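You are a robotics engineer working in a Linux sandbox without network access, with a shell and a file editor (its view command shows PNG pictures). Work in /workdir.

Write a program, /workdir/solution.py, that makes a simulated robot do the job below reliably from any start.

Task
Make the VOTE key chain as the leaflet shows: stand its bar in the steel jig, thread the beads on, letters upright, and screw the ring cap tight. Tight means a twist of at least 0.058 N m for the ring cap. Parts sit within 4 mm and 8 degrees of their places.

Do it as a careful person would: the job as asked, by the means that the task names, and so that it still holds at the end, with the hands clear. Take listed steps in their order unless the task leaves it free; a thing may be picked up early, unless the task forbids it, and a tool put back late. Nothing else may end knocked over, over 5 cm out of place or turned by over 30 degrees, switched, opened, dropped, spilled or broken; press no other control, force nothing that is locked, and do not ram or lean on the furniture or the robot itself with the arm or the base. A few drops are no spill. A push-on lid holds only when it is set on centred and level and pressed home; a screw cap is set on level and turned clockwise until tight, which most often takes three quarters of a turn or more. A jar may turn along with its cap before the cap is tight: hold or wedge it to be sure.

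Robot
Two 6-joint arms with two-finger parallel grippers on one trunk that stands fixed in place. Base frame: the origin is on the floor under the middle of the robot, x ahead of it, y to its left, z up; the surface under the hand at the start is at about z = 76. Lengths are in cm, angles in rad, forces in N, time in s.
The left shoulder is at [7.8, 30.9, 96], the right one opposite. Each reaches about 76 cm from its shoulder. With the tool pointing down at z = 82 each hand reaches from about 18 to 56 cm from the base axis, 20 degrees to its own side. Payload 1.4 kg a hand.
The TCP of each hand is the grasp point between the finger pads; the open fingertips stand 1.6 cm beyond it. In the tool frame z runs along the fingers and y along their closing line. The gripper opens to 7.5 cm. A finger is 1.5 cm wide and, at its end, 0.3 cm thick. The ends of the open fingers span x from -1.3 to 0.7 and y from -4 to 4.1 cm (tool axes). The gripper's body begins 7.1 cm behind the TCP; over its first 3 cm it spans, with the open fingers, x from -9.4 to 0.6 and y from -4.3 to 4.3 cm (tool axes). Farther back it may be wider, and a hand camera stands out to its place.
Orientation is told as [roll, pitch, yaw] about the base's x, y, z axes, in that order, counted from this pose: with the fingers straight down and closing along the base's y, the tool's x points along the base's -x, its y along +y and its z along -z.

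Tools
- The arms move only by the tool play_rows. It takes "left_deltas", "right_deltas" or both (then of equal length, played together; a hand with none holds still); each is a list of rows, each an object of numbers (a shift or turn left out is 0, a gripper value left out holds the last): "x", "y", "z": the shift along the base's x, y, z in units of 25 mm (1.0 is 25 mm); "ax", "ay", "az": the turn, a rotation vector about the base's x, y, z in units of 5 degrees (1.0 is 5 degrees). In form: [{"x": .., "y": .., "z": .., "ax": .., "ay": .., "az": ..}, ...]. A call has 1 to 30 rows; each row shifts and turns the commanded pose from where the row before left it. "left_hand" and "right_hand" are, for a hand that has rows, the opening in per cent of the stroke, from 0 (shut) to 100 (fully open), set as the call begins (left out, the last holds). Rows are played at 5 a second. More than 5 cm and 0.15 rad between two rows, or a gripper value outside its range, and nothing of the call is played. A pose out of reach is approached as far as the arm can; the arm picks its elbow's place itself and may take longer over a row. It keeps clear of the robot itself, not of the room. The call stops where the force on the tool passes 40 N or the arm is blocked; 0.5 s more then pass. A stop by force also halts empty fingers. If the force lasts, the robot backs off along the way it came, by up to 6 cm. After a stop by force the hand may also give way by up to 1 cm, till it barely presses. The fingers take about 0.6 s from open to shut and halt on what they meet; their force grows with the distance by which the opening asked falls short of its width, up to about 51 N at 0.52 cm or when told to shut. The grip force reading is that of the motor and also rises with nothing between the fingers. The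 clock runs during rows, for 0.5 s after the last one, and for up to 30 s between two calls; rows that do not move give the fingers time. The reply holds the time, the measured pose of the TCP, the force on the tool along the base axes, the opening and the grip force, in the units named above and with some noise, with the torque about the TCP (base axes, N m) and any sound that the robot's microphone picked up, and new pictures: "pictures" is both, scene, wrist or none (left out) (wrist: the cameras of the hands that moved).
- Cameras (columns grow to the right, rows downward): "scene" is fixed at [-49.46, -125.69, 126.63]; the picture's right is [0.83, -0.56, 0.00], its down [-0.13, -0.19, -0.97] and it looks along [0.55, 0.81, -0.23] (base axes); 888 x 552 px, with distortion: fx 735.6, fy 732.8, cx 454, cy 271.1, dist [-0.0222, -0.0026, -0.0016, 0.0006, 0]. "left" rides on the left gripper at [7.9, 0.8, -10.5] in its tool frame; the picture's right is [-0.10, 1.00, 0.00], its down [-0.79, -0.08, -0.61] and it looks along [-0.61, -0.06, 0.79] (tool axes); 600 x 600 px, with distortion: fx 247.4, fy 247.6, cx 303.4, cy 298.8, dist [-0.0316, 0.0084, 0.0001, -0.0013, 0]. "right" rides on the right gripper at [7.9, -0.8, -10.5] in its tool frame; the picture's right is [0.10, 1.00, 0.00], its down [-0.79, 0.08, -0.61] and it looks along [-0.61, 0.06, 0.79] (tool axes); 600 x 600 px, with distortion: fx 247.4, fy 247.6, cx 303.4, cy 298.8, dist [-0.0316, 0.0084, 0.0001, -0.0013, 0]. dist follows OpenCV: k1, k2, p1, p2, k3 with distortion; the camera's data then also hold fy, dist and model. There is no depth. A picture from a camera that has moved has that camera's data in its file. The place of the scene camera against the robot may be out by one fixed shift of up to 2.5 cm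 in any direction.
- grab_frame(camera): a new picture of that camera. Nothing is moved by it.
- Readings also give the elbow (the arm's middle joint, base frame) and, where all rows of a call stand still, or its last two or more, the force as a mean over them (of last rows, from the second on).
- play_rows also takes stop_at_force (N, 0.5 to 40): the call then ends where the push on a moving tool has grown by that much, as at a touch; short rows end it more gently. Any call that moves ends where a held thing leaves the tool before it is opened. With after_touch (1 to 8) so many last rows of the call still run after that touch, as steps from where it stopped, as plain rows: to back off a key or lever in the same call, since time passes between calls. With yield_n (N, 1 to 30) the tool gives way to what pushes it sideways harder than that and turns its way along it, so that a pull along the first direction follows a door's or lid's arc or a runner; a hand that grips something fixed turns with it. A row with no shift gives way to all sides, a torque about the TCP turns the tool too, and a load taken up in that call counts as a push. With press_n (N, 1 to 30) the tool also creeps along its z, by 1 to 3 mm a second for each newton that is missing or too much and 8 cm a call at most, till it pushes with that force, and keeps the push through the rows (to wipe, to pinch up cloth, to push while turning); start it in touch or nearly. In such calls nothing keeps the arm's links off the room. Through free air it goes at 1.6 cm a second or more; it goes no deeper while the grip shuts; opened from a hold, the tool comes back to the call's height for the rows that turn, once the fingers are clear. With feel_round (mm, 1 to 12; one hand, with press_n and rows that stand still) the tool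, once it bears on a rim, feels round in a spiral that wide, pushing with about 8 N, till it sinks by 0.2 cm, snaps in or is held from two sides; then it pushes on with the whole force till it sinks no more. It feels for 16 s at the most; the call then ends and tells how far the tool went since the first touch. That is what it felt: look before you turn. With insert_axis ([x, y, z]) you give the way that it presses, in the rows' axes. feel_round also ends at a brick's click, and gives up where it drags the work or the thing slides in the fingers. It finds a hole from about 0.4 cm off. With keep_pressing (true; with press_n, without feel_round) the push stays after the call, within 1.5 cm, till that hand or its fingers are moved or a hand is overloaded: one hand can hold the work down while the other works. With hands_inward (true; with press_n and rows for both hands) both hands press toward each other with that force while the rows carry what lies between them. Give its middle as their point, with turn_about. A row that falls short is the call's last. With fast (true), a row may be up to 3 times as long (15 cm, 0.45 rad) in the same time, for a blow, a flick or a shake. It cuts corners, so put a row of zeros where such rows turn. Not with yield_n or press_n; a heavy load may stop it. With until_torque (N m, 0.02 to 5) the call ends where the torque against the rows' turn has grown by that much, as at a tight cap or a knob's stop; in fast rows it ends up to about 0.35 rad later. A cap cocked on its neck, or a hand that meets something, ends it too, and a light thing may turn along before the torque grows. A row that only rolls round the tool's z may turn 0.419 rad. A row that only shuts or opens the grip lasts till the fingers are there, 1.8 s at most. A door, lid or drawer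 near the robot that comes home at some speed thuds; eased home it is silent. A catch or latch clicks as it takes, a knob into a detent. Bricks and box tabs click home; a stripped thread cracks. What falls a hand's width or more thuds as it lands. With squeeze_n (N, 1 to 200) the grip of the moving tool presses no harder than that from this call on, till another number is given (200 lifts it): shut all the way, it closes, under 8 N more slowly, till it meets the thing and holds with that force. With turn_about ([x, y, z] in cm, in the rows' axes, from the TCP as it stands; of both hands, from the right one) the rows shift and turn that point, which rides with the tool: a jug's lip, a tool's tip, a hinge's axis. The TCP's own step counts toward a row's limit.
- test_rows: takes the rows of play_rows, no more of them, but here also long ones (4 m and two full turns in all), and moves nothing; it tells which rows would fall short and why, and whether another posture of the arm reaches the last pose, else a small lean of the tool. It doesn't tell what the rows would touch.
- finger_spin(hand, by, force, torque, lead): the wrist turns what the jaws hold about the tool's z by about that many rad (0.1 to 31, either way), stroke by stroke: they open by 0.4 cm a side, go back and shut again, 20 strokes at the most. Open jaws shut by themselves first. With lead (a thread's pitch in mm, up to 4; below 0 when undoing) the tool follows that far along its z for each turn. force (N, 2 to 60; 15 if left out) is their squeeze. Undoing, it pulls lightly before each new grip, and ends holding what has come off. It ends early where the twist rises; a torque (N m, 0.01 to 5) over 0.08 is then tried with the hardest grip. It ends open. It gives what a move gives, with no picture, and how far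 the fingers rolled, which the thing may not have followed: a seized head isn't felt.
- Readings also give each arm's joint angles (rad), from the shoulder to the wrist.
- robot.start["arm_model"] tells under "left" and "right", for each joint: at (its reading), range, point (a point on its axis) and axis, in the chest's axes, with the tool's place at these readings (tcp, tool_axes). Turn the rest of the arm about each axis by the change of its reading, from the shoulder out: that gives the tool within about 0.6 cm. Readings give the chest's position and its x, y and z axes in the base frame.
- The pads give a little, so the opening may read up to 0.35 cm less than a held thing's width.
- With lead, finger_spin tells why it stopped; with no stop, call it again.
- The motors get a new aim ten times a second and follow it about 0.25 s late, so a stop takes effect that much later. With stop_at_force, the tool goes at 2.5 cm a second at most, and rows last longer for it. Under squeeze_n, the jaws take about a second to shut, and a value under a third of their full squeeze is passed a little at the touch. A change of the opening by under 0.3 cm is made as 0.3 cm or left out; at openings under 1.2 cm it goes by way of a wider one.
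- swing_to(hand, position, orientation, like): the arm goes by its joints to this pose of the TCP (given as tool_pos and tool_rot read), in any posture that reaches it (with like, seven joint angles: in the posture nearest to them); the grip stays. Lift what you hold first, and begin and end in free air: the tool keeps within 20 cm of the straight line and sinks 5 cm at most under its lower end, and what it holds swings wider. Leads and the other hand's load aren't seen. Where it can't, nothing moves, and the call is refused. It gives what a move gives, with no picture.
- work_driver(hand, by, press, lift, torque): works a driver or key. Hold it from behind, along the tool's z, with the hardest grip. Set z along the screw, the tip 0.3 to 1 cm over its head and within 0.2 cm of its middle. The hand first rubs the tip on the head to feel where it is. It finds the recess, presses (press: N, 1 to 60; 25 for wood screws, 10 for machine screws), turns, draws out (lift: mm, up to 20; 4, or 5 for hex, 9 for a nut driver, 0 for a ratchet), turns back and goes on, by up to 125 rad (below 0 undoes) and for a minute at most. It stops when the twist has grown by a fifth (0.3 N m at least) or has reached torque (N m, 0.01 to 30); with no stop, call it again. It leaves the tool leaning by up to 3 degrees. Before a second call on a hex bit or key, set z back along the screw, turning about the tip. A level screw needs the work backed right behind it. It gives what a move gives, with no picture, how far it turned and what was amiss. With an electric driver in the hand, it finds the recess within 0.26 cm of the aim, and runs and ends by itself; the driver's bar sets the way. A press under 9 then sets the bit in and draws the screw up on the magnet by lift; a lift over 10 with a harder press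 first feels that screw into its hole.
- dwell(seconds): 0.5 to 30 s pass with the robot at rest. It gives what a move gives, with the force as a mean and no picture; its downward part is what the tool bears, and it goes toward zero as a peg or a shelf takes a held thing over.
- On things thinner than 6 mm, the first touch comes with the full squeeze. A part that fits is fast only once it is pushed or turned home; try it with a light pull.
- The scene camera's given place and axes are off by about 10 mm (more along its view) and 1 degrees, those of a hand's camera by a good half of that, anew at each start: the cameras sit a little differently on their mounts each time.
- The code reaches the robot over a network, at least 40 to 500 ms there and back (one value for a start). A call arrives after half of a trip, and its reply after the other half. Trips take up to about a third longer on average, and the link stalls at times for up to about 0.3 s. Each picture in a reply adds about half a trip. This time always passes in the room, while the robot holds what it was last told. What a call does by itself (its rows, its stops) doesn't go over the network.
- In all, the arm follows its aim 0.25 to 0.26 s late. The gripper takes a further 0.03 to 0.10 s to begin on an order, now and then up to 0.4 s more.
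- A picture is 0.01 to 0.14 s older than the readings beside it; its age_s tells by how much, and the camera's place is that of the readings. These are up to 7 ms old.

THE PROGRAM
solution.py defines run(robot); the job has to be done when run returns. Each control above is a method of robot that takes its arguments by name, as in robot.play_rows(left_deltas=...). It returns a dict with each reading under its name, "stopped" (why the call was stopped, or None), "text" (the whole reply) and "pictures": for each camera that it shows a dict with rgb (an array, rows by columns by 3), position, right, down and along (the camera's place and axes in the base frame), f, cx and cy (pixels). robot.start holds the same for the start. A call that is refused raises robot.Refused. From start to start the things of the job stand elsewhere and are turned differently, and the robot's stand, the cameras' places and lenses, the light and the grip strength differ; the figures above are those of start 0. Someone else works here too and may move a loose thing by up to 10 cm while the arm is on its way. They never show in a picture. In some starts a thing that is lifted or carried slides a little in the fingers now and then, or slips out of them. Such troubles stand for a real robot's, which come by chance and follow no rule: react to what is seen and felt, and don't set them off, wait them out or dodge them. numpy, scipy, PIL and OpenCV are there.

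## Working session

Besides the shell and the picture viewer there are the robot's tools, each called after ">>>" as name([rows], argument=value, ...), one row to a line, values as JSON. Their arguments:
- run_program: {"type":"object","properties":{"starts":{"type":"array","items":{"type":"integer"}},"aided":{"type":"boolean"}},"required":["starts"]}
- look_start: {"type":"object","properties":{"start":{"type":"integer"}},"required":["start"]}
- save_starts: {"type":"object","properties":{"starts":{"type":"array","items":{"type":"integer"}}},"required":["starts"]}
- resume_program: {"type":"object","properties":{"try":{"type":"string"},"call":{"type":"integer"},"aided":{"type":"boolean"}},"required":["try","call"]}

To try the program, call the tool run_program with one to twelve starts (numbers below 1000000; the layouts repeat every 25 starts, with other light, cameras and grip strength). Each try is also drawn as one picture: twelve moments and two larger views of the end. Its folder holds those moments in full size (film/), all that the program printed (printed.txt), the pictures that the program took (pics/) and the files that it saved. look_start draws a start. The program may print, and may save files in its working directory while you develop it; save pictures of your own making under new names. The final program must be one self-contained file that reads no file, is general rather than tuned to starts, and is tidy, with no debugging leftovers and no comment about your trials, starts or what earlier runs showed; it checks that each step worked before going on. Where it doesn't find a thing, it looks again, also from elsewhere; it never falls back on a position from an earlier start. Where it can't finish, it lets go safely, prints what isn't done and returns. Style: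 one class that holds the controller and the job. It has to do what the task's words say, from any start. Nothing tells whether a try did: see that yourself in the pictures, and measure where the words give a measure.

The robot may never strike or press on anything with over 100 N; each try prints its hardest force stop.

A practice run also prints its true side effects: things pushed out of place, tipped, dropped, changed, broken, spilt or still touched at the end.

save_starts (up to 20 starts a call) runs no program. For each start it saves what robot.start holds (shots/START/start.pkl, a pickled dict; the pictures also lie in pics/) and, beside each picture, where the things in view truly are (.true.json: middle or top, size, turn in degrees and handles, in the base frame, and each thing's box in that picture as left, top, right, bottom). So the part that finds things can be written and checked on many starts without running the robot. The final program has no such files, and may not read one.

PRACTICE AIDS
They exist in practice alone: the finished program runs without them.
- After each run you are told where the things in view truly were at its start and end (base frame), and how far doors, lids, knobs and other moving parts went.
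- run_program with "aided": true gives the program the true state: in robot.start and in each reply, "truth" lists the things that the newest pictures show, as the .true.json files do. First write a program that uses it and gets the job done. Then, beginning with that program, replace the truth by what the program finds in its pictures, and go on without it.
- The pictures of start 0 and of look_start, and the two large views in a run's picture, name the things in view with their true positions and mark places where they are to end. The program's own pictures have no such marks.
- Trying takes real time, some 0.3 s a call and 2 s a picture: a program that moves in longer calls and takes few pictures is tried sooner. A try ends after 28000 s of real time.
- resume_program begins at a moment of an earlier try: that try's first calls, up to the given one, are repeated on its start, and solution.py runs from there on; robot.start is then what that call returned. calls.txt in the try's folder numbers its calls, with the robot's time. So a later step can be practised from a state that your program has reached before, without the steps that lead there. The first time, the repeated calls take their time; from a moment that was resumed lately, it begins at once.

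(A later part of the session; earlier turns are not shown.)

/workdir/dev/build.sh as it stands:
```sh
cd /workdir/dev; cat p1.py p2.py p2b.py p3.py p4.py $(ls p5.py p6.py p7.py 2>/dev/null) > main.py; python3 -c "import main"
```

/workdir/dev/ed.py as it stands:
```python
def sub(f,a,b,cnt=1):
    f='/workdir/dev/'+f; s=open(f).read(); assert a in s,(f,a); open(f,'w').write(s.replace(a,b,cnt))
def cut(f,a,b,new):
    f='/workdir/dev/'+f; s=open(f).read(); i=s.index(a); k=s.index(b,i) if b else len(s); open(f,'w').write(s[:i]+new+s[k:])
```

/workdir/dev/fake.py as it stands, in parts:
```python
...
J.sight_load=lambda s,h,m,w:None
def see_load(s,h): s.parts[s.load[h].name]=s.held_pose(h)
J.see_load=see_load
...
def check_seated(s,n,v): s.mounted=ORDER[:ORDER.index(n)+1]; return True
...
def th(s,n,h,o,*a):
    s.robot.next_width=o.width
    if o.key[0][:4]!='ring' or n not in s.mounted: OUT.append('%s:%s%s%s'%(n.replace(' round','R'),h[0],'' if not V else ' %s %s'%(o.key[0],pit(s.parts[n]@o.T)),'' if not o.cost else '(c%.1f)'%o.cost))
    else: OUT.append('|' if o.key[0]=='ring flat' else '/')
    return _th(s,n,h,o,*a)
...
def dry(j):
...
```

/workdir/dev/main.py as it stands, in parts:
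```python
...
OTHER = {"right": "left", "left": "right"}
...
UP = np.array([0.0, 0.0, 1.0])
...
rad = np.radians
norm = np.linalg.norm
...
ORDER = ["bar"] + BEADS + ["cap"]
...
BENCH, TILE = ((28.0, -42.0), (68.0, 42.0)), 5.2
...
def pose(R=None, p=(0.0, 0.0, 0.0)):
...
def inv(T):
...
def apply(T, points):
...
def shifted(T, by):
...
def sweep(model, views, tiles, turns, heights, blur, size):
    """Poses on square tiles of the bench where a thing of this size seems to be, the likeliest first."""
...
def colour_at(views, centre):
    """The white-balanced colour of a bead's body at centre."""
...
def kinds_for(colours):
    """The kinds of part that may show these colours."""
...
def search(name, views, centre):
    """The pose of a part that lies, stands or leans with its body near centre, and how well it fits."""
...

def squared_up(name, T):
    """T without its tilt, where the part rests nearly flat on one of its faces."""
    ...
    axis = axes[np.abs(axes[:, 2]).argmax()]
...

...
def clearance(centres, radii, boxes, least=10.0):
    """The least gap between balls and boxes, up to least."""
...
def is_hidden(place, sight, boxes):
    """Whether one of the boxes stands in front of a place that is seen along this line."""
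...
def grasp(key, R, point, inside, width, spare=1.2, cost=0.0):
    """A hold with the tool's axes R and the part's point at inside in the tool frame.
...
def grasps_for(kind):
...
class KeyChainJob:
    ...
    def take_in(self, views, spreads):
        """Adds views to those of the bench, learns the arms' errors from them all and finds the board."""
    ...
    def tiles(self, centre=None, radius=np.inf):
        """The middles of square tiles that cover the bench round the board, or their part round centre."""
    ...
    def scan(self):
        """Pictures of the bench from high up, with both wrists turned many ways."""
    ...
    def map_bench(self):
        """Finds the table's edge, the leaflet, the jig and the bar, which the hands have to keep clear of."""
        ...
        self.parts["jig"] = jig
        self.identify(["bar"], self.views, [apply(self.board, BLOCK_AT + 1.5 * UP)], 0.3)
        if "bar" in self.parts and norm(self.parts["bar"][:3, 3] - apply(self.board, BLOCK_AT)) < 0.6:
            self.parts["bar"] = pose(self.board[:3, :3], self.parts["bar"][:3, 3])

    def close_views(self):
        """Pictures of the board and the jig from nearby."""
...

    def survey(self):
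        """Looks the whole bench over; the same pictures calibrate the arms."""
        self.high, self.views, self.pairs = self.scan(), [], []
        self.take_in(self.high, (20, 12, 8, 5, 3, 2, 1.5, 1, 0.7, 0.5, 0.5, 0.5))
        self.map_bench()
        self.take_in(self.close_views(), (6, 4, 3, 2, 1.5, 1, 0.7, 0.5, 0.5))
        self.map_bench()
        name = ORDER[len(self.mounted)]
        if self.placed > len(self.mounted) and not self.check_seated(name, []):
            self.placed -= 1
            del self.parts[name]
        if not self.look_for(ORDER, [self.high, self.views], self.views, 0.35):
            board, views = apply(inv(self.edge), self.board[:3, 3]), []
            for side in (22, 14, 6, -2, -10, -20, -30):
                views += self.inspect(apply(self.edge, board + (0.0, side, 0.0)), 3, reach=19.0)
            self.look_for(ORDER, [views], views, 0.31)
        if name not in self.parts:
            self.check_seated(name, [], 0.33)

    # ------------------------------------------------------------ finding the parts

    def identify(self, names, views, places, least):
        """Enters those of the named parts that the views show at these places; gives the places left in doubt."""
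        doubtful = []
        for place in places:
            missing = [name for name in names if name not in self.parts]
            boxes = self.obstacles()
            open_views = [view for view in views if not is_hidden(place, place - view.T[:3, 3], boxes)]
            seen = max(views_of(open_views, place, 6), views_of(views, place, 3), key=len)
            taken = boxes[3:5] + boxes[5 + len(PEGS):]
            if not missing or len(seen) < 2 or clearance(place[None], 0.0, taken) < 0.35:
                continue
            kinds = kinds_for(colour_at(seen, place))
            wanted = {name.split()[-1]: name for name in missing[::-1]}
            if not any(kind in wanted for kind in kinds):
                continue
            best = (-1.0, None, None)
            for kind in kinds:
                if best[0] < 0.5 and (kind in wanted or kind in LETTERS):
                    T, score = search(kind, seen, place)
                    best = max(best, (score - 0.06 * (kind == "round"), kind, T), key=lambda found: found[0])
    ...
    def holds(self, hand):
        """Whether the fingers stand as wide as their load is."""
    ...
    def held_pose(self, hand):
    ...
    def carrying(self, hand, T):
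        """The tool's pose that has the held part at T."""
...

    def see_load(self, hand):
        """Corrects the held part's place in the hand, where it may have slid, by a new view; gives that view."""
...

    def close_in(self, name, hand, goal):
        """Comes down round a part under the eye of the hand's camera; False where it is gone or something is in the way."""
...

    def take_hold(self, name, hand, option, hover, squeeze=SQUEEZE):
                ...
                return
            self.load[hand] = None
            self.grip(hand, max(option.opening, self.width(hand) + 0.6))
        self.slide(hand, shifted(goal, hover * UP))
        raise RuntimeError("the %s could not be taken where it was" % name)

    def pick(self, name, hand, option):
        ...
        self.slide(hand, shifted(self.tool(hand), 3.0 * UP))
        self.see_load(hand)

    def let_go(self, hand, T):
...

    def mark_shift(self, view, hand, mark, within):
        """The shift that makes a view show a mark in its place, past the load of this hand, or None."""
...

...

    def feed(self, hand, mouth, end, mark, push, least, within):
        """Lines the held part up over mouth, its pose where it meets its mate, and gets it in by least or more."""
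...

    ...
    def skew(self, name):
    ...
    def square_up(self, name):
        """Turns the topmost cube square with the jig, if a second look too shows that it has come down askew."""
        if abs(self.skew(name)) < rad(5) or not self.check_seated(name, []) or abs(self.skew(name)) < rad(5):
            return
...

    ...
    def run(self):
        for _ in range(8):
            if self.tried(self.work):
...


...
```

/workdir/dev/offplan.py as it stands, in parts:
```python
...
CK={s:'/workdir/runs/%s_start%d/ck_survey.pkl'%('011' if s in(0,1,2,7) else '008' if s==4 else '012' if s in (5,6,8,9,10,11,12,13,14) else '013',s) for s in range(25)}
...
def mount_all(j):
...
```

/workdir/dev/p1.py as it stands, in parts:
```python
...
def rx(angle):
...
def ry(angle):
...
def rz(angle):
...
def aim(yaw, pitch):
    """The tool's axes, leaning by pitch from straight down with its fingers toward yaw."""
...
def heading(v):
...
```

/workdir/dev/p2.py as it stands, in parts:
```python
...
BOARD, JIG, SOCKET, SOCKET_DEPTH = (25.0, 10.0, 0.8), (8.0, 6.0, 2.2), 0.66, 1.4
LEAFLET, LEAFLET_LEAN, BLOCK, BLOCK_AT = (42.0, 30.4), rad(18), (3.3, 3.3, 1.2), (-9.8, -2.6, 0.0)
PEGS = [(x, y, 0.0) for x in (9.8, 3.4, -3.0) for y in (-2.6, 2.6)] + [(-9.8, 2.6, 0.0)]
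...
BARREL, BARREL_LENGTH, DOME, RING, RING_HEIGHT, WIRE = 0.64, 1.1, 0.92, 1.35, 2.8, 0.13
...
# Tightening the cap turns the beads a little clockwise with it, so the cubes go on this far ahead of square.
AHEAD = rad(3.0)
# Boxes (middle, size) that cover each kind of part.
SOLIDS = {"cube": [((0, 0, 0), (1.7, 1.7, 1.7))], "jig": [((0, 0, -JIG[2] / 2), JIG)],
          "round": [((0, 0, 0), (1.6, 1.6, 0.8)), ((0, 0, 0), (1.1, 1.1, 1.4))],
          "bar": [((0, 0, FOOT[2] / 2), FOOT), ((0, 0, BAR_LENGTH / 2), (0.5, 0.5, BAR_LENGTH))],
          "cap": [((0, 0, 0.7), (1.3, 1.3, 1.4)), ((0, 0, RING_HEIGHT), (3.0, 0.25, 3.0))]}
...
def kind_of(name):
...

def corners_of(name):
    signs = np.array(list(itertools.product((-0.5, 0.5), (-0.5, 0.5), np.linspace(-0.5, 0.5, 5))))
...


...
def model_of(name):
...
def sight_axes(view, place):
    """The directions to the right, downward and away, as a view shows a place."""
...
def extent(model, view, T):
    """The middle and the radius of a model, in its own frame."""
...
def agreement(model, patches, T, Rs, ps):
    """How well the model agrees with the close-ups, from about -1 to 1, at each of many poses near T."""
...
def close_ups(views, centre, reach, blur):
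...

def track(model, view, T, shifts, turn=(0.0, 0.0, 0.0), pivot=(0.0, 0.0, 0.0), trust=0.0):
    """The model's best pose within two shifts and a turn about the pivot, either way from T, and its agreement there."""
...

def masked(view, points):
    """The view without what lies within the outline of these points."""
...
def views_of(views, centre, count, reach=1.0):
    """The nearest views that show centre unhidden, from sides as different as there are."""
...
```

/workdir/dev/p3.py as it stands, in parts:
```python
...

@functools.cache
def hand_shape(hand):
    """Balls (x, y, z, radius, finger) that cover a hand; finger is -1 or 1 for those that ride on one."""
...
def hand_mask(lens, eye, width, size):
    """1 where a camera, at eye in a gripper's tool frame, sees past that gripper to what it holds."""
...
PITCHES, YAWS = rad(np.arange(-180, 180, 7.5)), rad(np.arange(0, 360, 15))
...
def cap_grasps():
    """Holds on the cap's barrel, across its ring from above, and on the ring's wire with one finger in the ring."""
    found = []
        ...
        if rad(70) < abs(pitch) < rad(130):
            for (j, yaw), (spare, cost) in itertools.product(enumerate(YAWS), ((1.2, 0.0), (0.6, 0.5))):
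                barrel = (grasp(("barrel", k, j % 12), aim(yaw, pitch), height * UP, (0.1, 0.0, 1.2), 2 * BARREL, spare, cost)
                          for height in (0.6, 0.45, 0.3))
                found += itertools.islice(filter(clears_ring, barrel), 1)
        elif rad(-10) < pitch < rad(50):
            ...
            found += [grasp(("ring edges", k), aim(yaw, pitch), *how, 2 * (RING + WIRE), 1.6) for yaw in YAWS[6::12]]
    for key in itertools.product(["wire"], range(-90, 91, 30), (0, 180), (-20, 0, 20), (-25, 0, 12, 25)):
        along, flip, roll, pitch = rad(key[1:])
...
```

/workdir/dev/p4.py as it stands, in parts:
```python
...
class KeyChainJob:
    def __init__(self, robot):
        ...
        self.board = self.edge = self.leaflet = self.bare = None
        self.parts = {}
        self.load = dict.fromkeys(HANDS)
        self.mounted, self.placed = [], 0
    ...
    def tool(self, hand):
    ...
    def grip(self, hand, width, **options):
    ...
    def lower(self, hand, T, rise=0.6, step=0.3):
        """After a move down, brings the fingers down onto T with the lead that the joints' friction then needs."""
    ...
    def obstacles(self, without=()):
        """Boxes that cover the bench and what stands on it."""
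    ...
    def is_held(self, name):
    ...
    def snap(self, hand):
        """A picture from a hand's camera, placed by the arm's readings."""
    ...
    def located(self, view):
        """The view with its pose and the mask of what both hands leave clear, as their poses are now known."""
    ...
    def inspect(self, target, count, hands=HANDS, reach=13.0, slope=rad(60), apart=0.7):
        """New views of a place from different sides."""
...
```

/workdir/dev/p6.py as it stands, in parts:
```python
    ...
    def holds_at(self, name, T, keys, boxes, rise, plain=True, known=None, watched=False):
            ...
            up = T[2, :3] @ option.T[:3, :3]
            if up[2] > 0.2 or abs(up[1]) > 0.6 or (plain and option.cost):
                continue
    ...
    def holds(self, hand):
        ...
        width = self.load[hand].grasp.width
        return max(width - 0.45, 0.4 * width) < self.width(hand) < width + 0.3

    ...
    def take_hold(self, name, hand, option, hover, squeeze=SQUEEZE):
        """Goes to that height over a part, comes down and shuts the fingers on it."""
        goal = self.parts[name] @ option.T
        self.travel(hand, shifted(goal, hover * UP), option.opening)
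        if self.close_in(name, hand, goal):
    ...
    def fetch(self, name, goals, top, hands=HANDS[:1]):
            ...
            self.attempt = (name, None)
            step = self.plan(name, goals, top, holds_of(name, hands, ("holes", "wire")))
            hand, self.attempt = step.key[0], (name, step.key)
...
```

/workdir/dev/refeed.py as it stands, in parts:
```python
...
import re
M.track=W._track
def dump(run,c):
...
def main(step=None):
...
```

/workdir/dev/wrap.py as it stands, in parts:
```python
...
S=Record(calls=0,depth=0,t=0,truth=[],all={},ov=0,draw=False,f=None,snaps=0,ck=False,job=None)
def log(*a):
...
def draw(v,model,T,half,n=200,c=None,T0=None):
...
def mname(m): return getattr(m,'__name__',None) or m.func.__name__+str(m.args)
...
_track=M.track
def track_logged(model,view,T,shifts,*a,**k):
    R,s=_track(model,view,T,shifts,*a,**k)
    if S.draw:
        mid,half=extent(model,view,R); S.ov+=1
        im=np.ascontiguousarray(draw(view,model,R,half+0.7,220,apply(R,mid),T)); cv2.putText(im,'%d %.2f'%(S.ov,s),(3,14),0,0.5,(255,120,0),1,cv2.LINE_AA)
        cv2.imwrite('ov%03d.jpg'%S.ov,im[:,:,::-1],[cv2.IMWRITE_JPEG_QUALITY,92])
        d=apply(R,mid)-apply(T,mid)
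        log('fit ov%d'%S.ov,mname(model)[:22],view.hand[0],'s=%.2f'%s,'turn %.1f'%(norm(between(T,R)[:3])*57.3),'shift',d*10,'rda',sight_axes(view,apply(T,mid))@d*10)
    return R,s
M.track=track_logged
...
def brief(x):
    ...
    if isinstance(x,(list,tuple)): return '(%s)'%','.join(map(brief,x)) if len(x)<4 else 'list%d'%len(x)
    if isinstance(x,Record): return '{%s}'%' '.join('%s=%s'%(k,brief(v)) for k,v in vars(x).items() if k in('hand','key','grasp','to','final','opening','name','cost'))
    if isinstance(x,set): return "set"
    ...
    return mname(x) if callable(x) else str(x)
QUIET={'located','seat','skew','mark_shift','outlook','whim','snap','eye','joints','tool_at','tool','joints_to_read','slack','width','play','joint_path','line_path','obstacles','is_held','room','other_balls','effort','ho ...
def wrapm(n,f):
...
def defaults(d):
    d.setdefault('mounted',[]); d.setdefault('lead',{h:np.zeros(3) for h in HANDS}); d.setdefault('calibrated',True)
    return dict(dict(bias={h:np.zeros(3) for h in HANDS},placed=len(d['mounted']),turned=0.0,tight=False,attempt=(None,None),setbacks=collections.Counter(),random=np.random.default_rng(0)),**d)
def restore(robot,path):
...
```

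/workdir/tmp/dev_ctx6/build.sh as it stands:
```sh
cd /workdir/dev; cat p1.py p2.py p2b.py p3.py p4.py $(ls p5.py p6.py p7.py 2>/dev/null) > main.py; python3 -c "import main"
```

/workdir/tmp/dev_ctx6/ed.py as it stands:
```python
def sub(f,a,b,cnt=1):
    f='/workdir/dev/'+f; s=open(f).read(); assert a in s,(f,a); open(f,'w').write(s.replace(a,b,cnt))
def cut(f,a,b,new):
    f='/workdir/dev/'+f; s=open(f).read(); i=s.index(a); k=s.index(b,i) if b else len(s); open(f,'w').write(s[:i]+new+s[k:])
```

View /workdir/tmp/a.jpg

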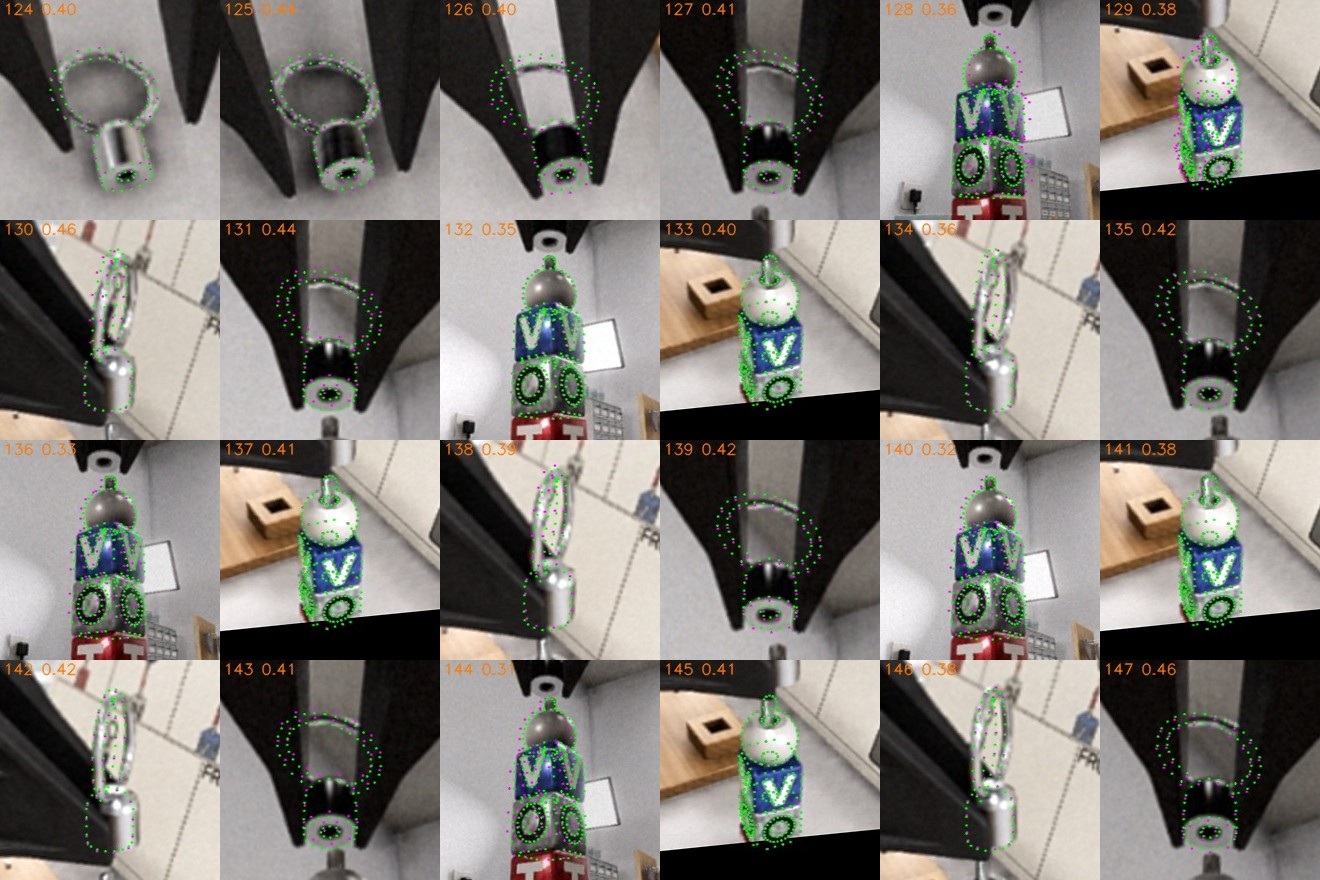

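```bash
cd /workdir
cat > tmp/e11.py <<'E'
from ed import *
cut('p2.py','def track(','def masked(','''def track(model, view, T, shifts, trust=0.0):
    """The best shift of a model from T, within two given shifts either way, and its agreement there."""
    middle, size = extent(model, view, T)
    coarse, fine = (close_ups([view], apply(T, middle), 1.15 * size + 1.4, blur) for blur in (0.1, 0.05))
    best = np.zeros(2)
    for patches, line, weight in ((coarse + fine, np.linspace(-1, 1, 25), trust), (fine, np.linspace(-0.12, 0.12, 13), 0.0)):
        tries = best + np.array(list(itertools.product(line, line)))
        scores = agreement(model, patches, T, np.broadcast_to(T[:3, :3], (len(tries), 3, 3)), T[:3, 3] + tries @ shifts)
        k = np.argmax(scores - 0.1 * (tries ** 2).sum(1) - weight * np.log1p((norm(tries @ shifts, axis=1) / 0.15) ** 2))
        best = tries[k]
    return best @ shifts, scores[k]


def misplacement(view, mark, across, upward):
    """The shift that makes a view show a mark just where it is thought to be, or None if it doesn't show it."""
    right, down, _ = sight_axes(view, apply(mark.T, mark.point))
    shift, score = track(mark.model, view, mark.T, np.array([across * right, upward * down]))
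    return -shift if score > 0.19 + 0.17 * norm(shift) else None


''')
sub('p2.py','AHEAD = rad(3.0)','AHEAD = rad(2.0)')
sub('p2.py','''def corners_of(name):''','''def body_of(name, T):
    """The middle of a part's thickest piece."""
    return apply(T, SOLIDS[kind_of(name)][0][0])


def corners_of(name):''')
sub('p4.py','''        self.parts = {}
''','''        self.parts, self.misses = {}, []
''')
sub('p5.py','''        self.identify(["bar"], self.views, [apply(self.board, BLOCK_AT + 1.5 * UP)], 0.3)
''','''        self.identify(self.views, [apply(self.board, BLOCK_AT + 1.5 * UP)], 0.3, ["bar"])
''')
cut('p5.py','    def survey(self):',None,'''    def survey(self):
        """Looks the whole bench over; the same pictures calibrate the arms."""
        known = [body_of(name, T) for name, T in self.parts.items() if name in ORDER[self.placed:] and not self.is_held(name)]
        self.high, self.views, self.pairs = self.scan(), [], []
        self.take_in(self.high, (20, 12, 8, 5, 3, 2, 1.5, 1, 0.7, 0.5, 0.5, 0.5))
        self.map_bench()
        self.take_in(self.close_views(), (6, 4, 3, 2, 1.5, 1, 0.7, 0.5, 0.5))
        self.map_bench()
        name = ORDER[len(self.mounted)]
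        if self.placed > len(self.mounted) and not self.check_seated(name, []):
            self.placed -= 1
            del self.parts[name]
        doubtful = self.look_for(known, [self.high, self.views])
        if name not in self.parts:
            self.check_seated(name, [], 0.33)
        if self.missing():
            board, views = apply(inv(self.edge), self.board[:3, 3]), []
            for side in (22, 14, 6, -2, -10, -20, -30):
                views += self.inspect(apply(self.edge, board + (0.0, side, 0.0)), 3, reach=19.0)
            doubtful += self.look_for([], [views])
        for find in best_first(doubtful):
            self.enter(find, 0.19)

    # ------------------------------------------------------------ finding the parts

    def missing(self):
        return [name for name in ORDER if name not in self.parts]

    def is_vacant(self, place):
        boxes = self.obstacles()
        return clearance(place[None], 0.0, boxes[3:5] + boxes[5 + len(PEGS):]) > 0.35

    def recognise(self, kinds, views, place):
        """The find that fits the views best at a place; it counts for less where the fingers have shut in vain."""
        finds, doubt = [], 0.04 * sum(norm(place - miss) < 1.2 for miss in self.misses)
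        for kind in kinds:
            if all(find.score < 0.5 for find in finds):
                T, score = search(kind, views, place)
                finds.append(Record(kind=kind, T=T, place=place, score=score - doubt - 0.06 * (kind == "round")))
        return best_first(finds)[0]

    def enter(self, find, least):
        """Takes a find for a missing part if it is at least that good; tells whether it did."""
        names = [name for name in self.missing() if name.endswith(find.kind)]
        if not names or find.score < least or not self.is_vacant(body_of(find.kind, find.T)):
            return False
        self.parts[names[0]] = squared_up(find.kind, find.T)
        return True

    def identify(self, views, places, least, names=ORDER):
        """Enters the missing parts that the views show at these places; gives the finds left in doubt."""
        doubtful = []
        for place in places:
            wanted, boxes = {name.split()[-1] for name in names if name not in self.parts}, self.obstacles()
            if wanted and self.is_vacant(place):
                open_views = [view for view in views if not is_hidden(place, place - view.T[:3, 3], boxes)]
                seen = max(views_of(open_views, place, 6), views_of(views, place, 3), key=len)
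                if len(seen) > 1 and (kinds := [kind for kind in kinds_for(colour_at(seen, place)) if kind in wanted]):
                    find = self.recognise(kinds, seen, place)
                    doubtful += [] if self.enter(find, least) else [find]
        return doubtful

    def look_for(self, places, batches):
        """Searches these places and then the bench in batches of views, looks closer where in doubt, and gives what stays so."""
        doubtful, tried = self.identify(batches[-1], places, 0.42), list(places)
        areas = [(self.tiles(), (0.0, BOARD[2]), 20), (self.tiles(self.parts["jig"][:3, 3], 1.3 * TILE), (JIG[2],), 3)]
        for views in batches:
            if self.missing():
                places = [T[:3, 3] for tiles, heights, count in areas
                          for T in sweep(lump_model, views, tiles, [np.eye(3)], heights, 0.2, 1.0)[:count]]
                places = [place for place in places if all(norm(place - other) > 0.5 for other in tried)]
                tried += places
                doubtful += self.identify(batches[-1], places, 0.42)
        for find in [find for find in best_first(doubtful) if find.score > 0.18 and self.is_vacant(find.place)][:6]:
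            if self.missing() and self.is_vacant(find.place):
                doubtful += self.identify(self.inspect(find.place, 3), [find.place], 0.35)
        return doubtful

    def find_again(self, name):
        """Looks at a part that was put down, since it may have settled another way."""
        place = body_of(name, self.parts[name])
        views = self.inspect(place, 3)
        del self.parts[name]
        if len(views) > 1:
            self.enter(self.recognise([name.split()[-1]], views, place), {"cube": 0.33, "round": 0.15}.get(kind_of(name), 0.24))

    def confirm(self, name, hand, within=0.5):
        """Sets a hand's pose right against a resting part; False where its camera doesn't show that part there."""
        model = functools.partial(bar_model, BLOCK[2]) if name == "bar" else model_of(name)
        shift = misplacement(self.snap(hand), Record(model=model, T=self.parts[name], point=np.zeros(3)), within, within)
        if shift is not None:
            self.bias[hand] = self.bias[hand] + shift
        return shift is not None
''')
sub('p2b.py','''def squared_up(''','''def best_first(finds):
    return sorted(finds, key=lambda find: -find.score)


def squared_up(''')
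cut('p6.py','    def see_load(self, hand):','    def close_in(','''    def see_load(self, hand, strict=True):
        """Corrects the held part's place in the hand, where it may have slid, by a new view; gives that view."""
        load, held, view = self.load[hand], self.held_pose(hand), self.snap(hand)
        right, down, _ = sight_axes(view, apply(held, load.grasp.point))
        shift, score = track(model_of(load.name), view, held, np.array([0.25 * right, 0.8 * down]), 0.05)
        if not self.holds(hand) or (strict and score < 0.18):
            raise RuntimeError("the %s isn't in the fingers as it should be" % load.name)
        self.parts[load.name] = shifted(held, shift * (score >= 0.18))
        load.T = inv(self.tool(hand)) @ self.parts[load.name]
        return view

''')
sub('p6.py','''        self.see_load(hand)
        self.lower(hand, self.carrying(hand, T), 1.2)''','''        self.see_load(hand, False)
        self.lower(hand, self.carrying(hand, T), 1.2)''')
sub('p6.py','''            self.load[hand] = None
            self.grip(hand, max(''','''            self.load[hand] = None
            self.misses.append(body_of(name, self.parts[name]))
            self.grip(hand, max(''')
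cut('p7.py','    def mark_shift(','    def feed(','''    def mark_shift(self, view, hand, mark, *within):
        """The shift that makes a view show a mark in its place, past the load of this hand, or None."""
        return misplacement(masked(view, apply(self.held_pose(hand), corners_of(self.load[hand].name))), mark, *within)

    def sight_load(self, hand, mark, watched):
        """Finds out where the held part truly is against a mark: by the hand's own camera, and how far off by the other."""
        own, load, other = self.see_load(hand), self.load[hand], OTHER[hand]
        if (shift := self.mark_shift(own, hand, mark, 0.6, 0.6)) is None:
            raise RuntimeError("the jig is no longer where it was")
        self.bias[hand], self.bias[other] = self.bias[hand] + shift, np.zeros(3)
        if watched and (shift := self.mark_shift(side := self.snap(other), hand, mark, 0.9, 0.3)) is not None:
            self.bias[other], held = shift, self.held_pose(hand)
            away = sight_axes(own, apply(held, load.grasp.point))[2]
            right, down, _ = sight_axes(self.located(side), apply(held, load.grasp.point))
            shift, score = track(model_of(load.name), side, held, np.array([0.7 * away, 0.4 * down]), 0.04)
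            if score > 0.31 and abs(away @ right) > 0.3:
                self.bias[hand] = self.bias[hand] + away * (shift @ right) / (away @ right)

    def pushes_aside(self, hand, mark, watched):
        """Whether the held bead has pushed the bar aside, as a round one does that misses it."""
        for eye in [hand] + [OTHER[hand]] * watched:
            shift = self.mark_shift(view := self.snap(eye), hand, mark, 1.2, 0.3)
            if shift is not None and abs(shift @ sight_axes(view, apply(mark.T, mark.point))[0]) > 0.32:
                return True
        return False

''')
sub('p7.py','''        if abs(self.skew(name)) < rad(5) or not self.check_seated(name, []) or abs(self.skew(name)) < rad(5):''','''        if abs(self.skew(name)) < rad(4) or not self.check_seated(name, []) or abs(self.skew(name)) < rad(4):''')
sub('p7.py','for _ in range(8):','for _ in range(12):')
# dev wrapper
cut('wrap.py','def track_logged','M.track=','''def track_logged(model,view,T,shifts,*a,**k):
    d,s=_track(model,view,T,shifts,*a,**k); R=shifted(T,d)
    if S.draw:
        mid,half=extent(model,view,R); S.ov+=1
        im=np.ascontiguousarray(draw(view,model,R,half+0.7,220,apply(R,mid),T)); cv2.putText(im,'%d %.2f'%(S.ov,s),(3,14),0,0.5,(255,120,0),1,cv2.LINE_AA)
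        cv2.imwrite('ov%03d.jpg'%S.ov,im[:,:,::-1],[cv2.IMWRITE_JPEG_QUALITY,92])
        log('fit ov%d'%S.ov,mname(model)[:22],view.hand[0],'s=%.2f'%s,'turn 0.0','shift',d*10,'rda',sight_axes(view,apply(T,mid))@d*10)
    return d,s
''')
sub('wrap.py',"QUIET={'located',","QUIET={'missing','is_vacant','enter','located',")
sub('wrap.py',"'opening','name','cost')","'opening','name','cost','kind','score','place')")
sub('wrap.py',"dict(bias={h:","dict(misses=[],bias={h:")
sub('fake.py','def see_load(s,h):','def see_load(s,h,strict=True):')
E
./py tmp/e11.py && bash dev/build.sh && ./py dev/refeed.py -b 029_start21 029_start8 028_start19 029_start3 029_start6 028_start20 028_start1 | grep -E ' bar |^n '
cat > dev/capdry.py <<'E'
# cap-only dry run
from fake import *
import main
if '-n' in sys.argv:
    g=[o for o in main.grasps_for('cap') if o.key[0] not in('wire','rim')]; main.grasps_for('cap')[:]=g
for a in sys.argv[1:]:
    if a[0]=='-': continue
    j=load(int(a))
    if a=='21': j.parts['O']=pose(p=[55.7,3.0,77.65])
    mount_all(j); j.placed=7; j.screw_cap=lambda:None; T=j.parts['cap']
    print(a,'cap',T[:2,3].round(0),'tilt%.0f roll%.0f'%(np.degrees(np.arccos(T[2,2])),np.degrees(np.arcsin(T[2,0]))),'leaf%.1f'%clearance(T[None,:3,3],0.0,j.obstacles()[3:4],30),dry(j),flush=True)
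E
cd dev; (../py capdry.py $(seq 0 2 24) -n > ../tmp/f0.txt 2>&1 & ../py capdry.py $(seq 1 2 23) -n > ../tmp/f1.txt 2>&1; wait); sort -n ../tmp/f0.txt ../tmp/f1.txt | cut -c1-170
```

```text
02921 bar (-3,-1,1) (-1,-1,1) (-0,-0,1) (-0,-1,1)
0298 bar (-0,0,-1) (0,-0,0) (0,-0,1) (2,-0,1) (0,-0,1)
02819 bar (-0,-1,0) (-0,0,1) (-0,1,1) (-0,1,0) (0,-0,1)
0293 bar (0,-1,1) (0,-1,1) (-0,-1,1) (-0,-0,1)
0296 bar (-1,0,0) (-0,-0,1) (-0,-1,0) (-0,0,1)
02820 bar (-0,-1,-0) (-1,-0,0) (-0,-1,0) (1,-1,1) (0,-1,1)
0281 bar (-1,0,-0) (-0,1,0)
n 161 fail 0 rms [0.72 1.21 1.15] p90 [0.99 1.9  1.49]
0 cap [47. -5.] tilt92 roll-21 leaf1.2 ok cap:r(c0.5) WD-0.07 cap:l [p90] WD-0.02 calls31 rows256 slack0.21 body3.0 32s
1 cap [39. 11.] tilt91 roll-24 leaf15.0 ok cap:l [p90] calls15 rows139 slack0.28 body3.0 8s
2 cap [ 51. -10.] tilt109 roll-26 leaf8.6 ok cap:l(c0.5) [p98] WD-0.10 calls16 rows169 slack0.13 body3.0 8s
3 cap [39. 14.] tilt100 roll3 leaf14.0 ok cap:l(c0.5) [p-82] WD-0.12 calls16 rows165 slack0.10 body3.0 10s
4 cap [49.  3.] tilt97 roll-9 leaf4.7 ok cap:r [p90] calls16 rows173 slack0.04 body3.0 7s
5 cap [38. -5.] tilt91 roll29 leaf14.7 ok cap:r [p90] WD-0.02 calls14 rows156 slack0.03 body3.0 6s
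6 cap [43.  2.] tilt106 roll-9 leaf5.5 ok cap:l cap:l [p98] calls29 rows246 slack0.23 body2.5 15s
7 cap [37.  1.] tilt0 roll0 leaf8.9 ok cap:r [p30] calls14 rows108 slack0.58 body3.0 5s
8 cap [49. 17.] tilt97 roll-10 leaf4.5 ok cap:l cap:l [p90] WD-0.02 calls29 rows232 slack0.24 body3.0 14s
9 cap [39. -5.] tilt93 roll-19 leaf13.7 ok cap:r(c0.5) [p82] calls14 rows141 slack0.16 body3.0 11s
10 cap [42. -3.] tilt89 roll24 leaf11.8 FAIL no way to take the cap  calls0 rows0 slack9.00 body9.0 11s
11 cap [35. -0.] tilt96 roll-12 leaf14.0 ok cap:l(c0.5) [p90] WD-0.03 calls17 rows154 slack0.17 body3.0 13s
12 cap [ 48. -11.] tilt97 roll-8 leaf6.5 FAIL no way to take the cap  calls0 rows0 slack9.00 body9.0 11s
13 cap [53. 12.] tilt80 roll-6 leaf1.4 FAIL no way to take the cap  calls0 rows0 slack9.00 body9.0 11s
14 cap [41. 13.] tilt113 roll-11 leaf13.8 ok cap:r [p82] calls14 rows148 slack0.17 body3.0 9s
15 cap [43. -9.] tilt82 roll1 leaf15.4 ok cap:r [p82] calls14 rows139 slack0.23 body3.0 4s
16 cap [51.  2.] tilt79 roll-6 leaf1.5 FAIL no way to take the cap  calls0 rows0 slack9.00 body9.0 23s
17 cap [46. -8.] tilt99 roll10 leaf12.7 ok cap:r [p90] calls14 rows152 slack0.12 body3.0 6s
18 cap [51. -3.] tilt106 roll-3 leaf8.1 FAIL no way to take the cap  calls0 rows0 slack9.00 body9.0 16s
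19 cap [35.  2.] tilt75 roll-1 leaf13.6 ok cap:l [p82] calls16 rows143 slack0.43 body3.0 6s
20 cap [40. -1.] tilt110 roll7 leaf12.6 ok cap:l [p82] calls16 rows158 slack0.08 body3.0 8s
21 cap [54.  2.] tilt96 roll8 leaf5.0 ok cap:l(c0.5) cap:l [p82] calls29 rows233 slack0.11 body3.0 9s
22 cap [53. -7.] tilt99 roll-1 leaf5.7 ok cap:r(c0.5) [p90] calls15 rows165 slack0.03 body3.0 7s
23 cap [44. 24.] tilt100 roll-3 leaf13.9 ok cap:l(c0.5) [p82] calls15 rows142 slack0.14 body3.0 5s
24 cap [53. -5.] tilt95 roll0 leaf4.9 ok cap:r cap:r [p82] calls30 rows272 slack0.18 body3.0 16s
```

```bash
cd /workdir; cat > tmp/capv.py <<'E'
from replay import *
ims=[]
for s in (10,12,13,16,18,0):
    j=load(s); d=os.path.dirname(CK[s]); 
    V=pickle.load(open(d+'/views.pkl','rb'))
    if isinstance(V,dict): V=V['views']
    V=[v if isinstance(v,Record) else Record(**v) for v in V]
    for v in V:
        if v.rgb.ndim<3: v.rgb=cv2.imdecode(v.rgb,1)
        if not hasattr(v,'clear'): v.clear=hand_mask(j.lens[v.hand],j.eye(v.hand),7.5,j.size)
        elif v.clear.shape!=(600,600): v.clear=cv2.imdecode(v.clear,0)
    T=j.parts['cap']; c=apply(T,(0,0,2))
    vs=views_of(V,c,2)
    row=[draw(v,cap_model,T,6,330,c) for v in vs]; cv2.putText(row[0],str(s),(3,20),0,0.7,(255,120,0),2); ims+=row
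    print(s,'axis heading %.0f'%np.degrees(heading(T[:3,2])),'in board',apply(inv(j.board),T[:3,3]),apply(inv(j.board@pose()),apply(T,(0,0,2.8))),'z',T[2,3],apply(T,(0,0,2.8))[2])
cv2.imwrite('tmp/a.jpg',np.vstack([np.hstack(ims[i:i+4]) for i in range(0,12,4)])[:,:,::-1])
E
./py tmp/capv.py
```

```text
10 axis heading 8 in board [-13.64   3.94  -0.07] [-13.26   1.17  -0.04] z 76.72802825201362 76.76097957194165
12 axis heading -151 in board [-7.14 -1.16  0.85] [-8.45  1.29  0.49] z 77.65202492824923 77.29315114215532
13 axis heading -151 in board [-2.18 -6.76 -0.12] [-3.61 -4.4   0.37] z 76.6838100740262 77.1744895331534
16 axis heading -145 in board [-3.24 -6.58 -0.16] [-4.8  -4.31  0.37] z 76.6431062454197 77.17162466963923
18 axis heading -99 in board [-9.89 -0.    0.92] [-12.53   0.48   0.13] z 77.71959999505718 76.93406455619267Traceback (most recent call last):
  File "/workdir/tmp/capv.py", line 5, in <module>
    V=pickle.load(open(d+'/views.pkl','rb'))
                  ~~~~^^^^^^^^^^^^^^^^^^^^^
FileNotFoundError: [Errno 2] No such file or directory: '/workdir/runs/011_start0/views.pkl'
```

View /workdir/tmp/a.jpg

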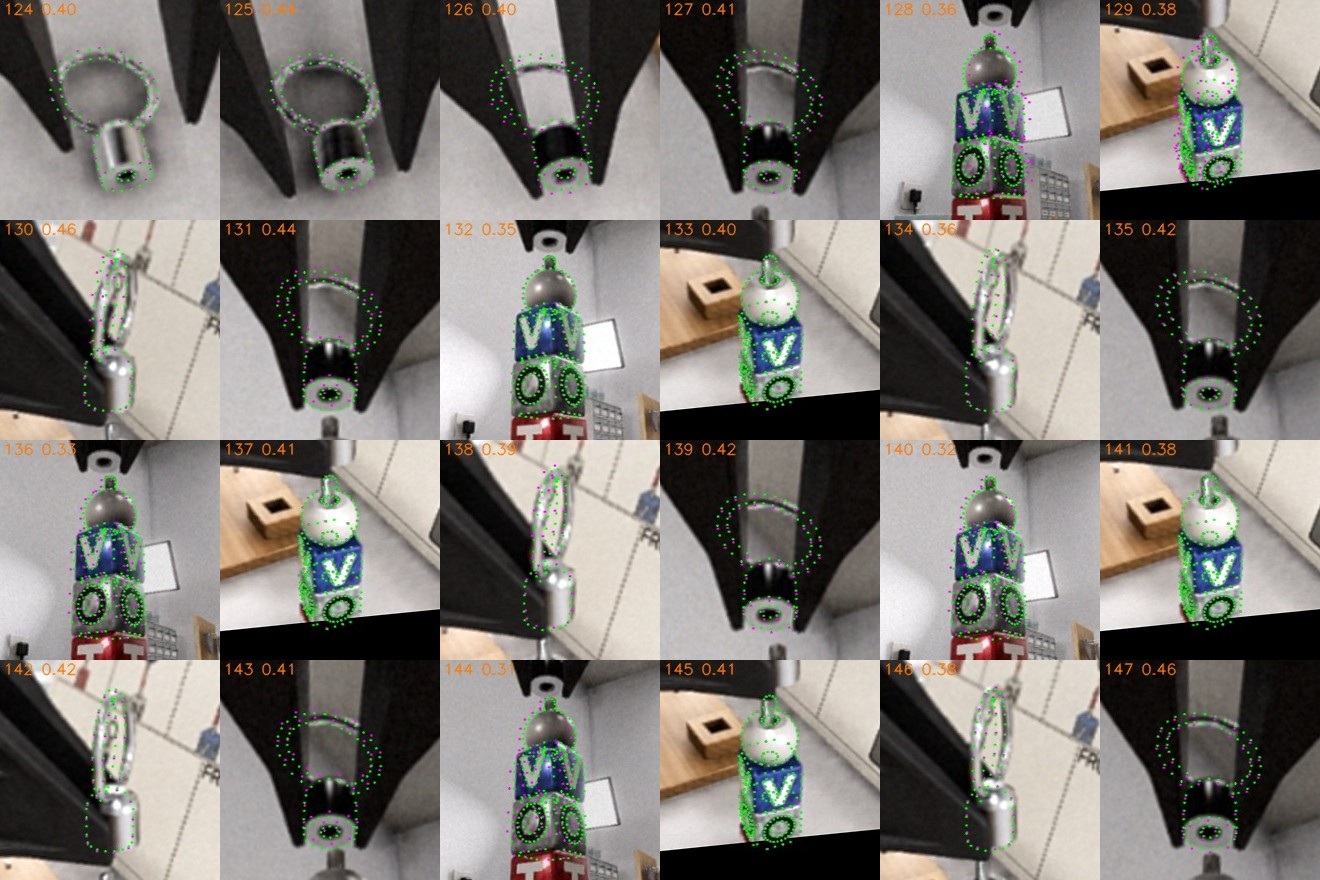

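```bash
cd /workdir; sed -i 's/(10,12,13,16,18,0)/(10,12,13,16,18,24)/' tmp/capv.py; ./py tmp/capv.py | tail -1
```

```text
24 axis heading 92 in board [-6.7  -3.01  0.86] [-3.91 -2.99  0.6 ] z 77.65770238280345 77.40418833002276
```

View /workdir/tmp/a.jpg

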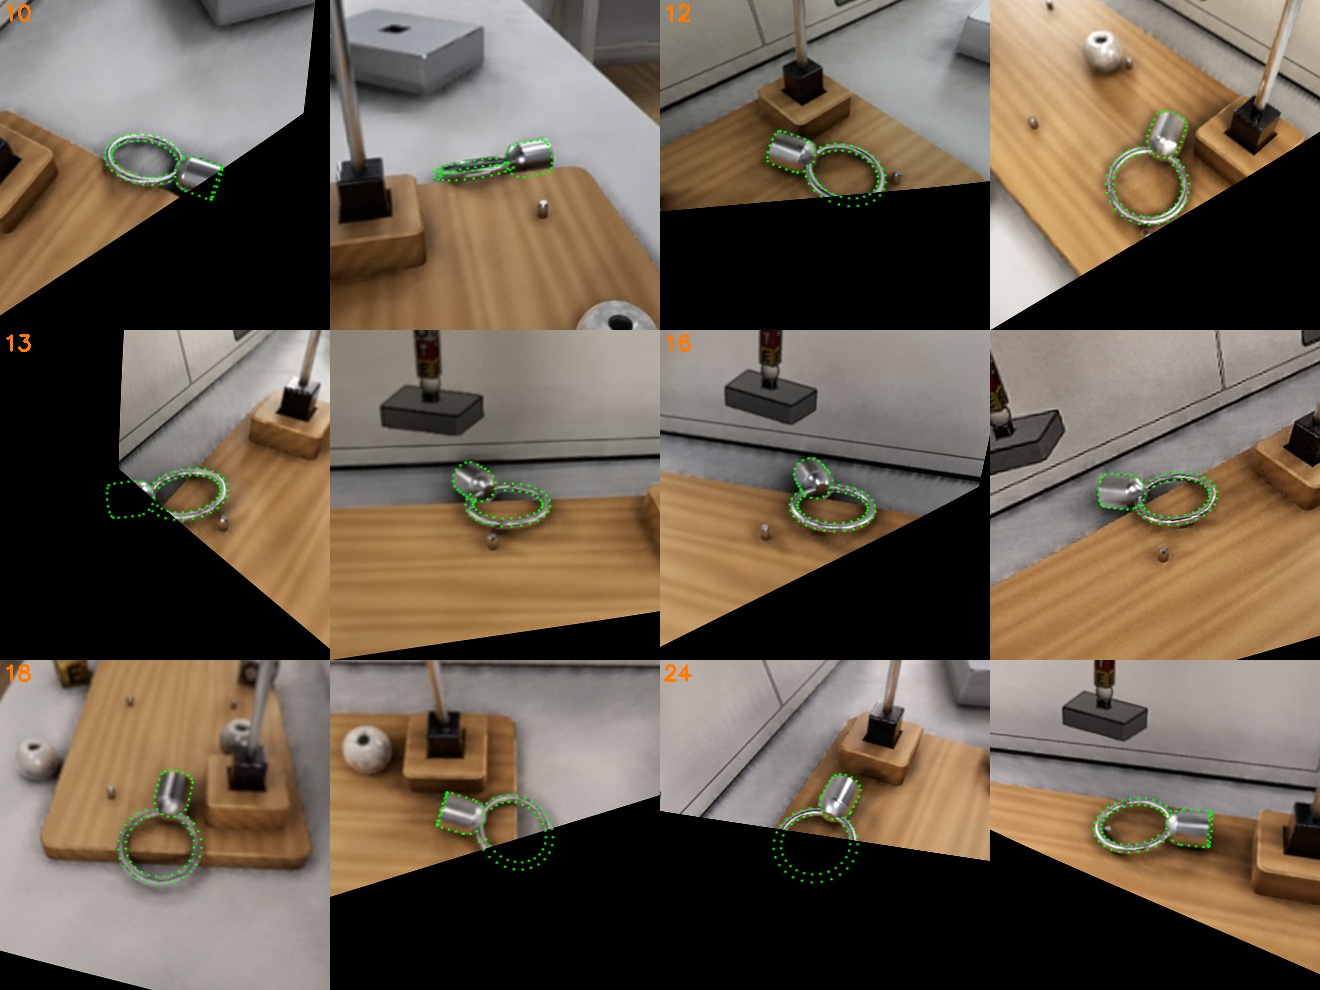

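```bash
cd /workdir; cat > tmp/e12.py <<'E'
from ed import *
cut('p3.py','    for key in itertools.product(["wire"]','@functools.cache\ndef grasps_for','''    for key in itertools.product(["rim"], range(-45, 46, 15), (90, 270), (-24, -12, 0, 12, 24, 36)):
        along, yaw, pitch = rad(key[1:])
        inside = (0.05 + np.clip(0.6 * pitch, -0.25, 0.25), 0.0, 1.35)
        for side, (spare, cost) in itertools.product((rz(0.0), rz(np.pi)), ((1.0, 3.0), (0.5, 3.5))):
            R = side @ ry(along) @ rx(np.pi / 2) @ aim(yaw, pitch)
            found.append(grasp(key, R, RING_HEIGHT * UP, inside, 2 * (RING + WIRE), spare, cost))
    return found


''')
sub('p3.py',"""Holds on the cap's barrel, across its ring from above, and on the ring's wire with one finger in the ring.""","""Holds on the cap's barrel, on its ring as it stands, and across the ring's rim as it lies.""")
sub('p6.py','(plain and option.cost)','(plain and option.opening < option.width + 0.9)')
sub('p6.py','("holes", "wire")','("holes", "rim")')
sub('p6.py','''        goal = self.parts[name] @ option.T
''','''        # The wire of a lying ring is so low that the fingertips have to go right down to what it lies on.
        goal = shifted(self.parts[name] @ option.T, -0.12 * (option.key[0] == "rim") * UP)
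''')
sub('p6.py','0.4 * width) <','0.3 * width) <')
sub('fake.py',"'' if not V else ' %s %s'%(o.key[0],","'' if not V else ' %s %s'%(o.key,")
E
./py tmp/e12.py && bash dev/build.sh; cd dev; (../py capdry.py 10 13 18 0 8 -v > ../tmp/f0.txt 2>&1 & ../py capdry.py 12 16 6 21 24 -v > ../tmp/f1.txt 2>&1; wait); sort -n ../tmp/f0.txt ../tmp/f1.txt | cut -c1-330
```

```text
0 cap [47. -5.] tilt92 roll-21 leaf1.2 ok cap:r ('barrel', 14, 8) yaw77 pitch17 roll-9(c0.5) WD-0.07 cap:l ('barrel', 36, 8) yaw-120 pitch-1 roll6 [p90 yaw-55 pitch90 roll0] WD-0.02 calls31 rows256 slack0.21 body3.0 36s
6 cap [43.  2.] tilt106 roll-9 leaf5.5 ok cap:l ('barrel', 41, 6) yaw-33 pitch21 roll-9 cap:l ('barrel', 37, 6) yaw-0 pitch-0 roll-0 [p98 yaw-56 pitch98 roll-0] calls29 rows246 slack0.23 body2.5 16s
8 cap [49. 17.] tilt97 roll-10 leaf4.5 ok cap:l ('barrel', 12, 7) yaw26 pitch7 roll-5 cap:l ('barrel', 36, 8) yaw90 pitch-1 roll6 [p90 yaw-88 pitch90 roll-0] WD-0.02 calls29 rows232 slack0.24 body3.0 12s
10 cap [42. -3.] tilt89 roll24 leaf11.8 FAIL no way to take the cap @work>set_cap>fetch>plan  calls0 rows0 slack9.00 body9.0 27s
12 cap [ 48. -11.] tilt97 roll-8 leaf6.5 ok cap:r ('rim', -15, 270, 24) yaw45 pitch33 roll6(c3.5) WD-0.12 cap:r ('barrel', 35, 6) yaw-120 pitch-16 roll-0 [p82 yaw41 pitch82 roll-0] calls29 rows254 slack0.25 body3.0 36s
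13 cap [53. 12.] tilt80 roll-6 leaf1.4 ok cap:l ('rim', -15, 90, -24) yaw-137 pitch-16 roll-8(c3.0) WD-0.12 cap:l ('barrel', 35, 6) yaw90 pitch-16 roll-0 [p82 yaw-76 pitch82 roll-0] calls30 rows265 slack0.18 body3.0 35s
16 cap [51.  2.] tilt79 roll-6 leaf1.5 ok cap:r ('rim', 15, 270, 36) yaw19 pitch24 roll3(c3.5) WD-0.14 cap:r ('barrel', 35, 6) yaw-90 pitch-16 roll-0 [p82 yaw60 pitch82 roll-0] calls28 rows246 slack0.26 body3.0 46s
18 cap [51. -3.] tilt106 roll-3 leaf8.1 ok cap:r ('rim', 15, 270, 24) yaw67 pitch39 roll8(c3.0) WD-0.12 cap:r ('barrel', 35, 6) yaw-90 pitch-16 roll-0 [p82 yaw53 pitch82 roll-0] calls28 rows238 slack0.36 body3.0 10s
21 cap [54.  2.] tilt96 roll8 leaf5.0 ok cap:l ('barrel', 14, 6) yaw-6 pitch21 roll-8(c0.5) cap:l ('barrel', 35, 6) yaw-120 pitch-16 roll-0 [p82 yaw-48 pitch82 roll0] calls29 rows233 slack0.11 body3.0 13s
24 cap [53. -5.] tilt95 roll0 leaf4.9 ok cap:r ('barrel', 41, 6) yaw92 pitch32 roll0 cap:r ('barrel', 35, 6) yaw-60 pitch-16 roll-0 [p82 yaw20 pitch82 roll0] calls30 rows272 slack0.18 body3.0 13s
```

```bash
cd /workdir; cat > tmp/e13.py <<'E'
from ed import *
cut('p3.py','            for (j, yaw), (spare, cost) in itertools.product(enumerate(YAWS), ((1.2','                found += itertools.islice','''            for (j, yaw), (depth, *how) in itertools.product(enumerate(YAWS), ((1.2, 1.2, 0.0), (1.2, 0.6, 0.5), (1.42, 0.6, 2.0))):
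                barrel = (grasp(("barrel", k, j % 12), aim(yaw, pitch), height * UP, (0.1, 0.0, depth), 2 * BARREL, *how)
                          for height in (0.6, 0.45, 0.3))
''')
E
./py tmp/e13.py && bash dev/build.sh; cd dev; (../py capdry.py 10 13 18  -v > ../tmp/f0.txt 2>&1 & ../py capdry.py 12 16 0 -v > ../tmp/f1.txt 2>&1; wait); sort -n ../tmp/f0.txt ../tmp/f1.txt | cut -c1-330
```

```text
0 cap [47. -5.] tilt92 roll-21 leaf1.2 ok cap:r ('barrel', 13, 9) yaw77 pitch9 roll-24(c2.0) [p-82 yaw-100 pitch-82 roll-0] WD-0.12 calls16 rows176 slack0.07 body3.0 13s
10 cap [42. -3.] tilt89 roll24 leaf11.8 ok cap:r ('barrel', 35, 6) yaw8 pitch-7 roll24(c2.0) [p82 yaw49 pitch82 roll-0] calls14 rows137 slack0.22 body3.0 7s
12 cap [ 48. -11.] tilt97 roll-8 leaf6.5 ok cap:r ('rim', -15, 270, 24) yaw45 pitch33 roll6(c3.5) WD-0.12 cap:r ('barrel', 35, 6) yaw-120 pitch-16 roll-0 [p82 yaw41 pitch82 roll-0] calls29 rows254 slack0.25 body3.0 38s
13 cap [53. 12.] tilt80 roll-6 leaf1.4 ok cap:l ('rim', -15, 90, -24) yaw-137 pitch-16 roll-8(c3.0) WD-0.12 cap:l ('barrel', 35, 6) yaw90 pitch-16 roll-0 [p82 yaw-76 pitch82 roll-0] calls30 rows265 slack0.18 body3.0 40s
16 cap [51.  2.] tilt79 roll-6 leaf1.5 ok cap:r ('rim', 15, 270, 36) yaw19 pitch24 roll3(c3.5) WD-0.14 cap:r ('barrel', 35, 6) yaw-90 pitch-16 roll-0 [p82 yaw60 pitch82 roll-0] calls28 rows246 slack0.26 body3.0 51s
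18 cap [51. -3.] tilt106 roll-3 leaf8.1 ok cap:r ('rim', 15, 270, 24) yaw67 pitch39 roll8(c3.0) WD-0.12 cap:r ('barrel', 35, 6) yaw-90 pitch-16 roll-0 [p82 yaw53 pitch82 roll-0] calls28 rows238 slack0.36 body3.0 14s
```

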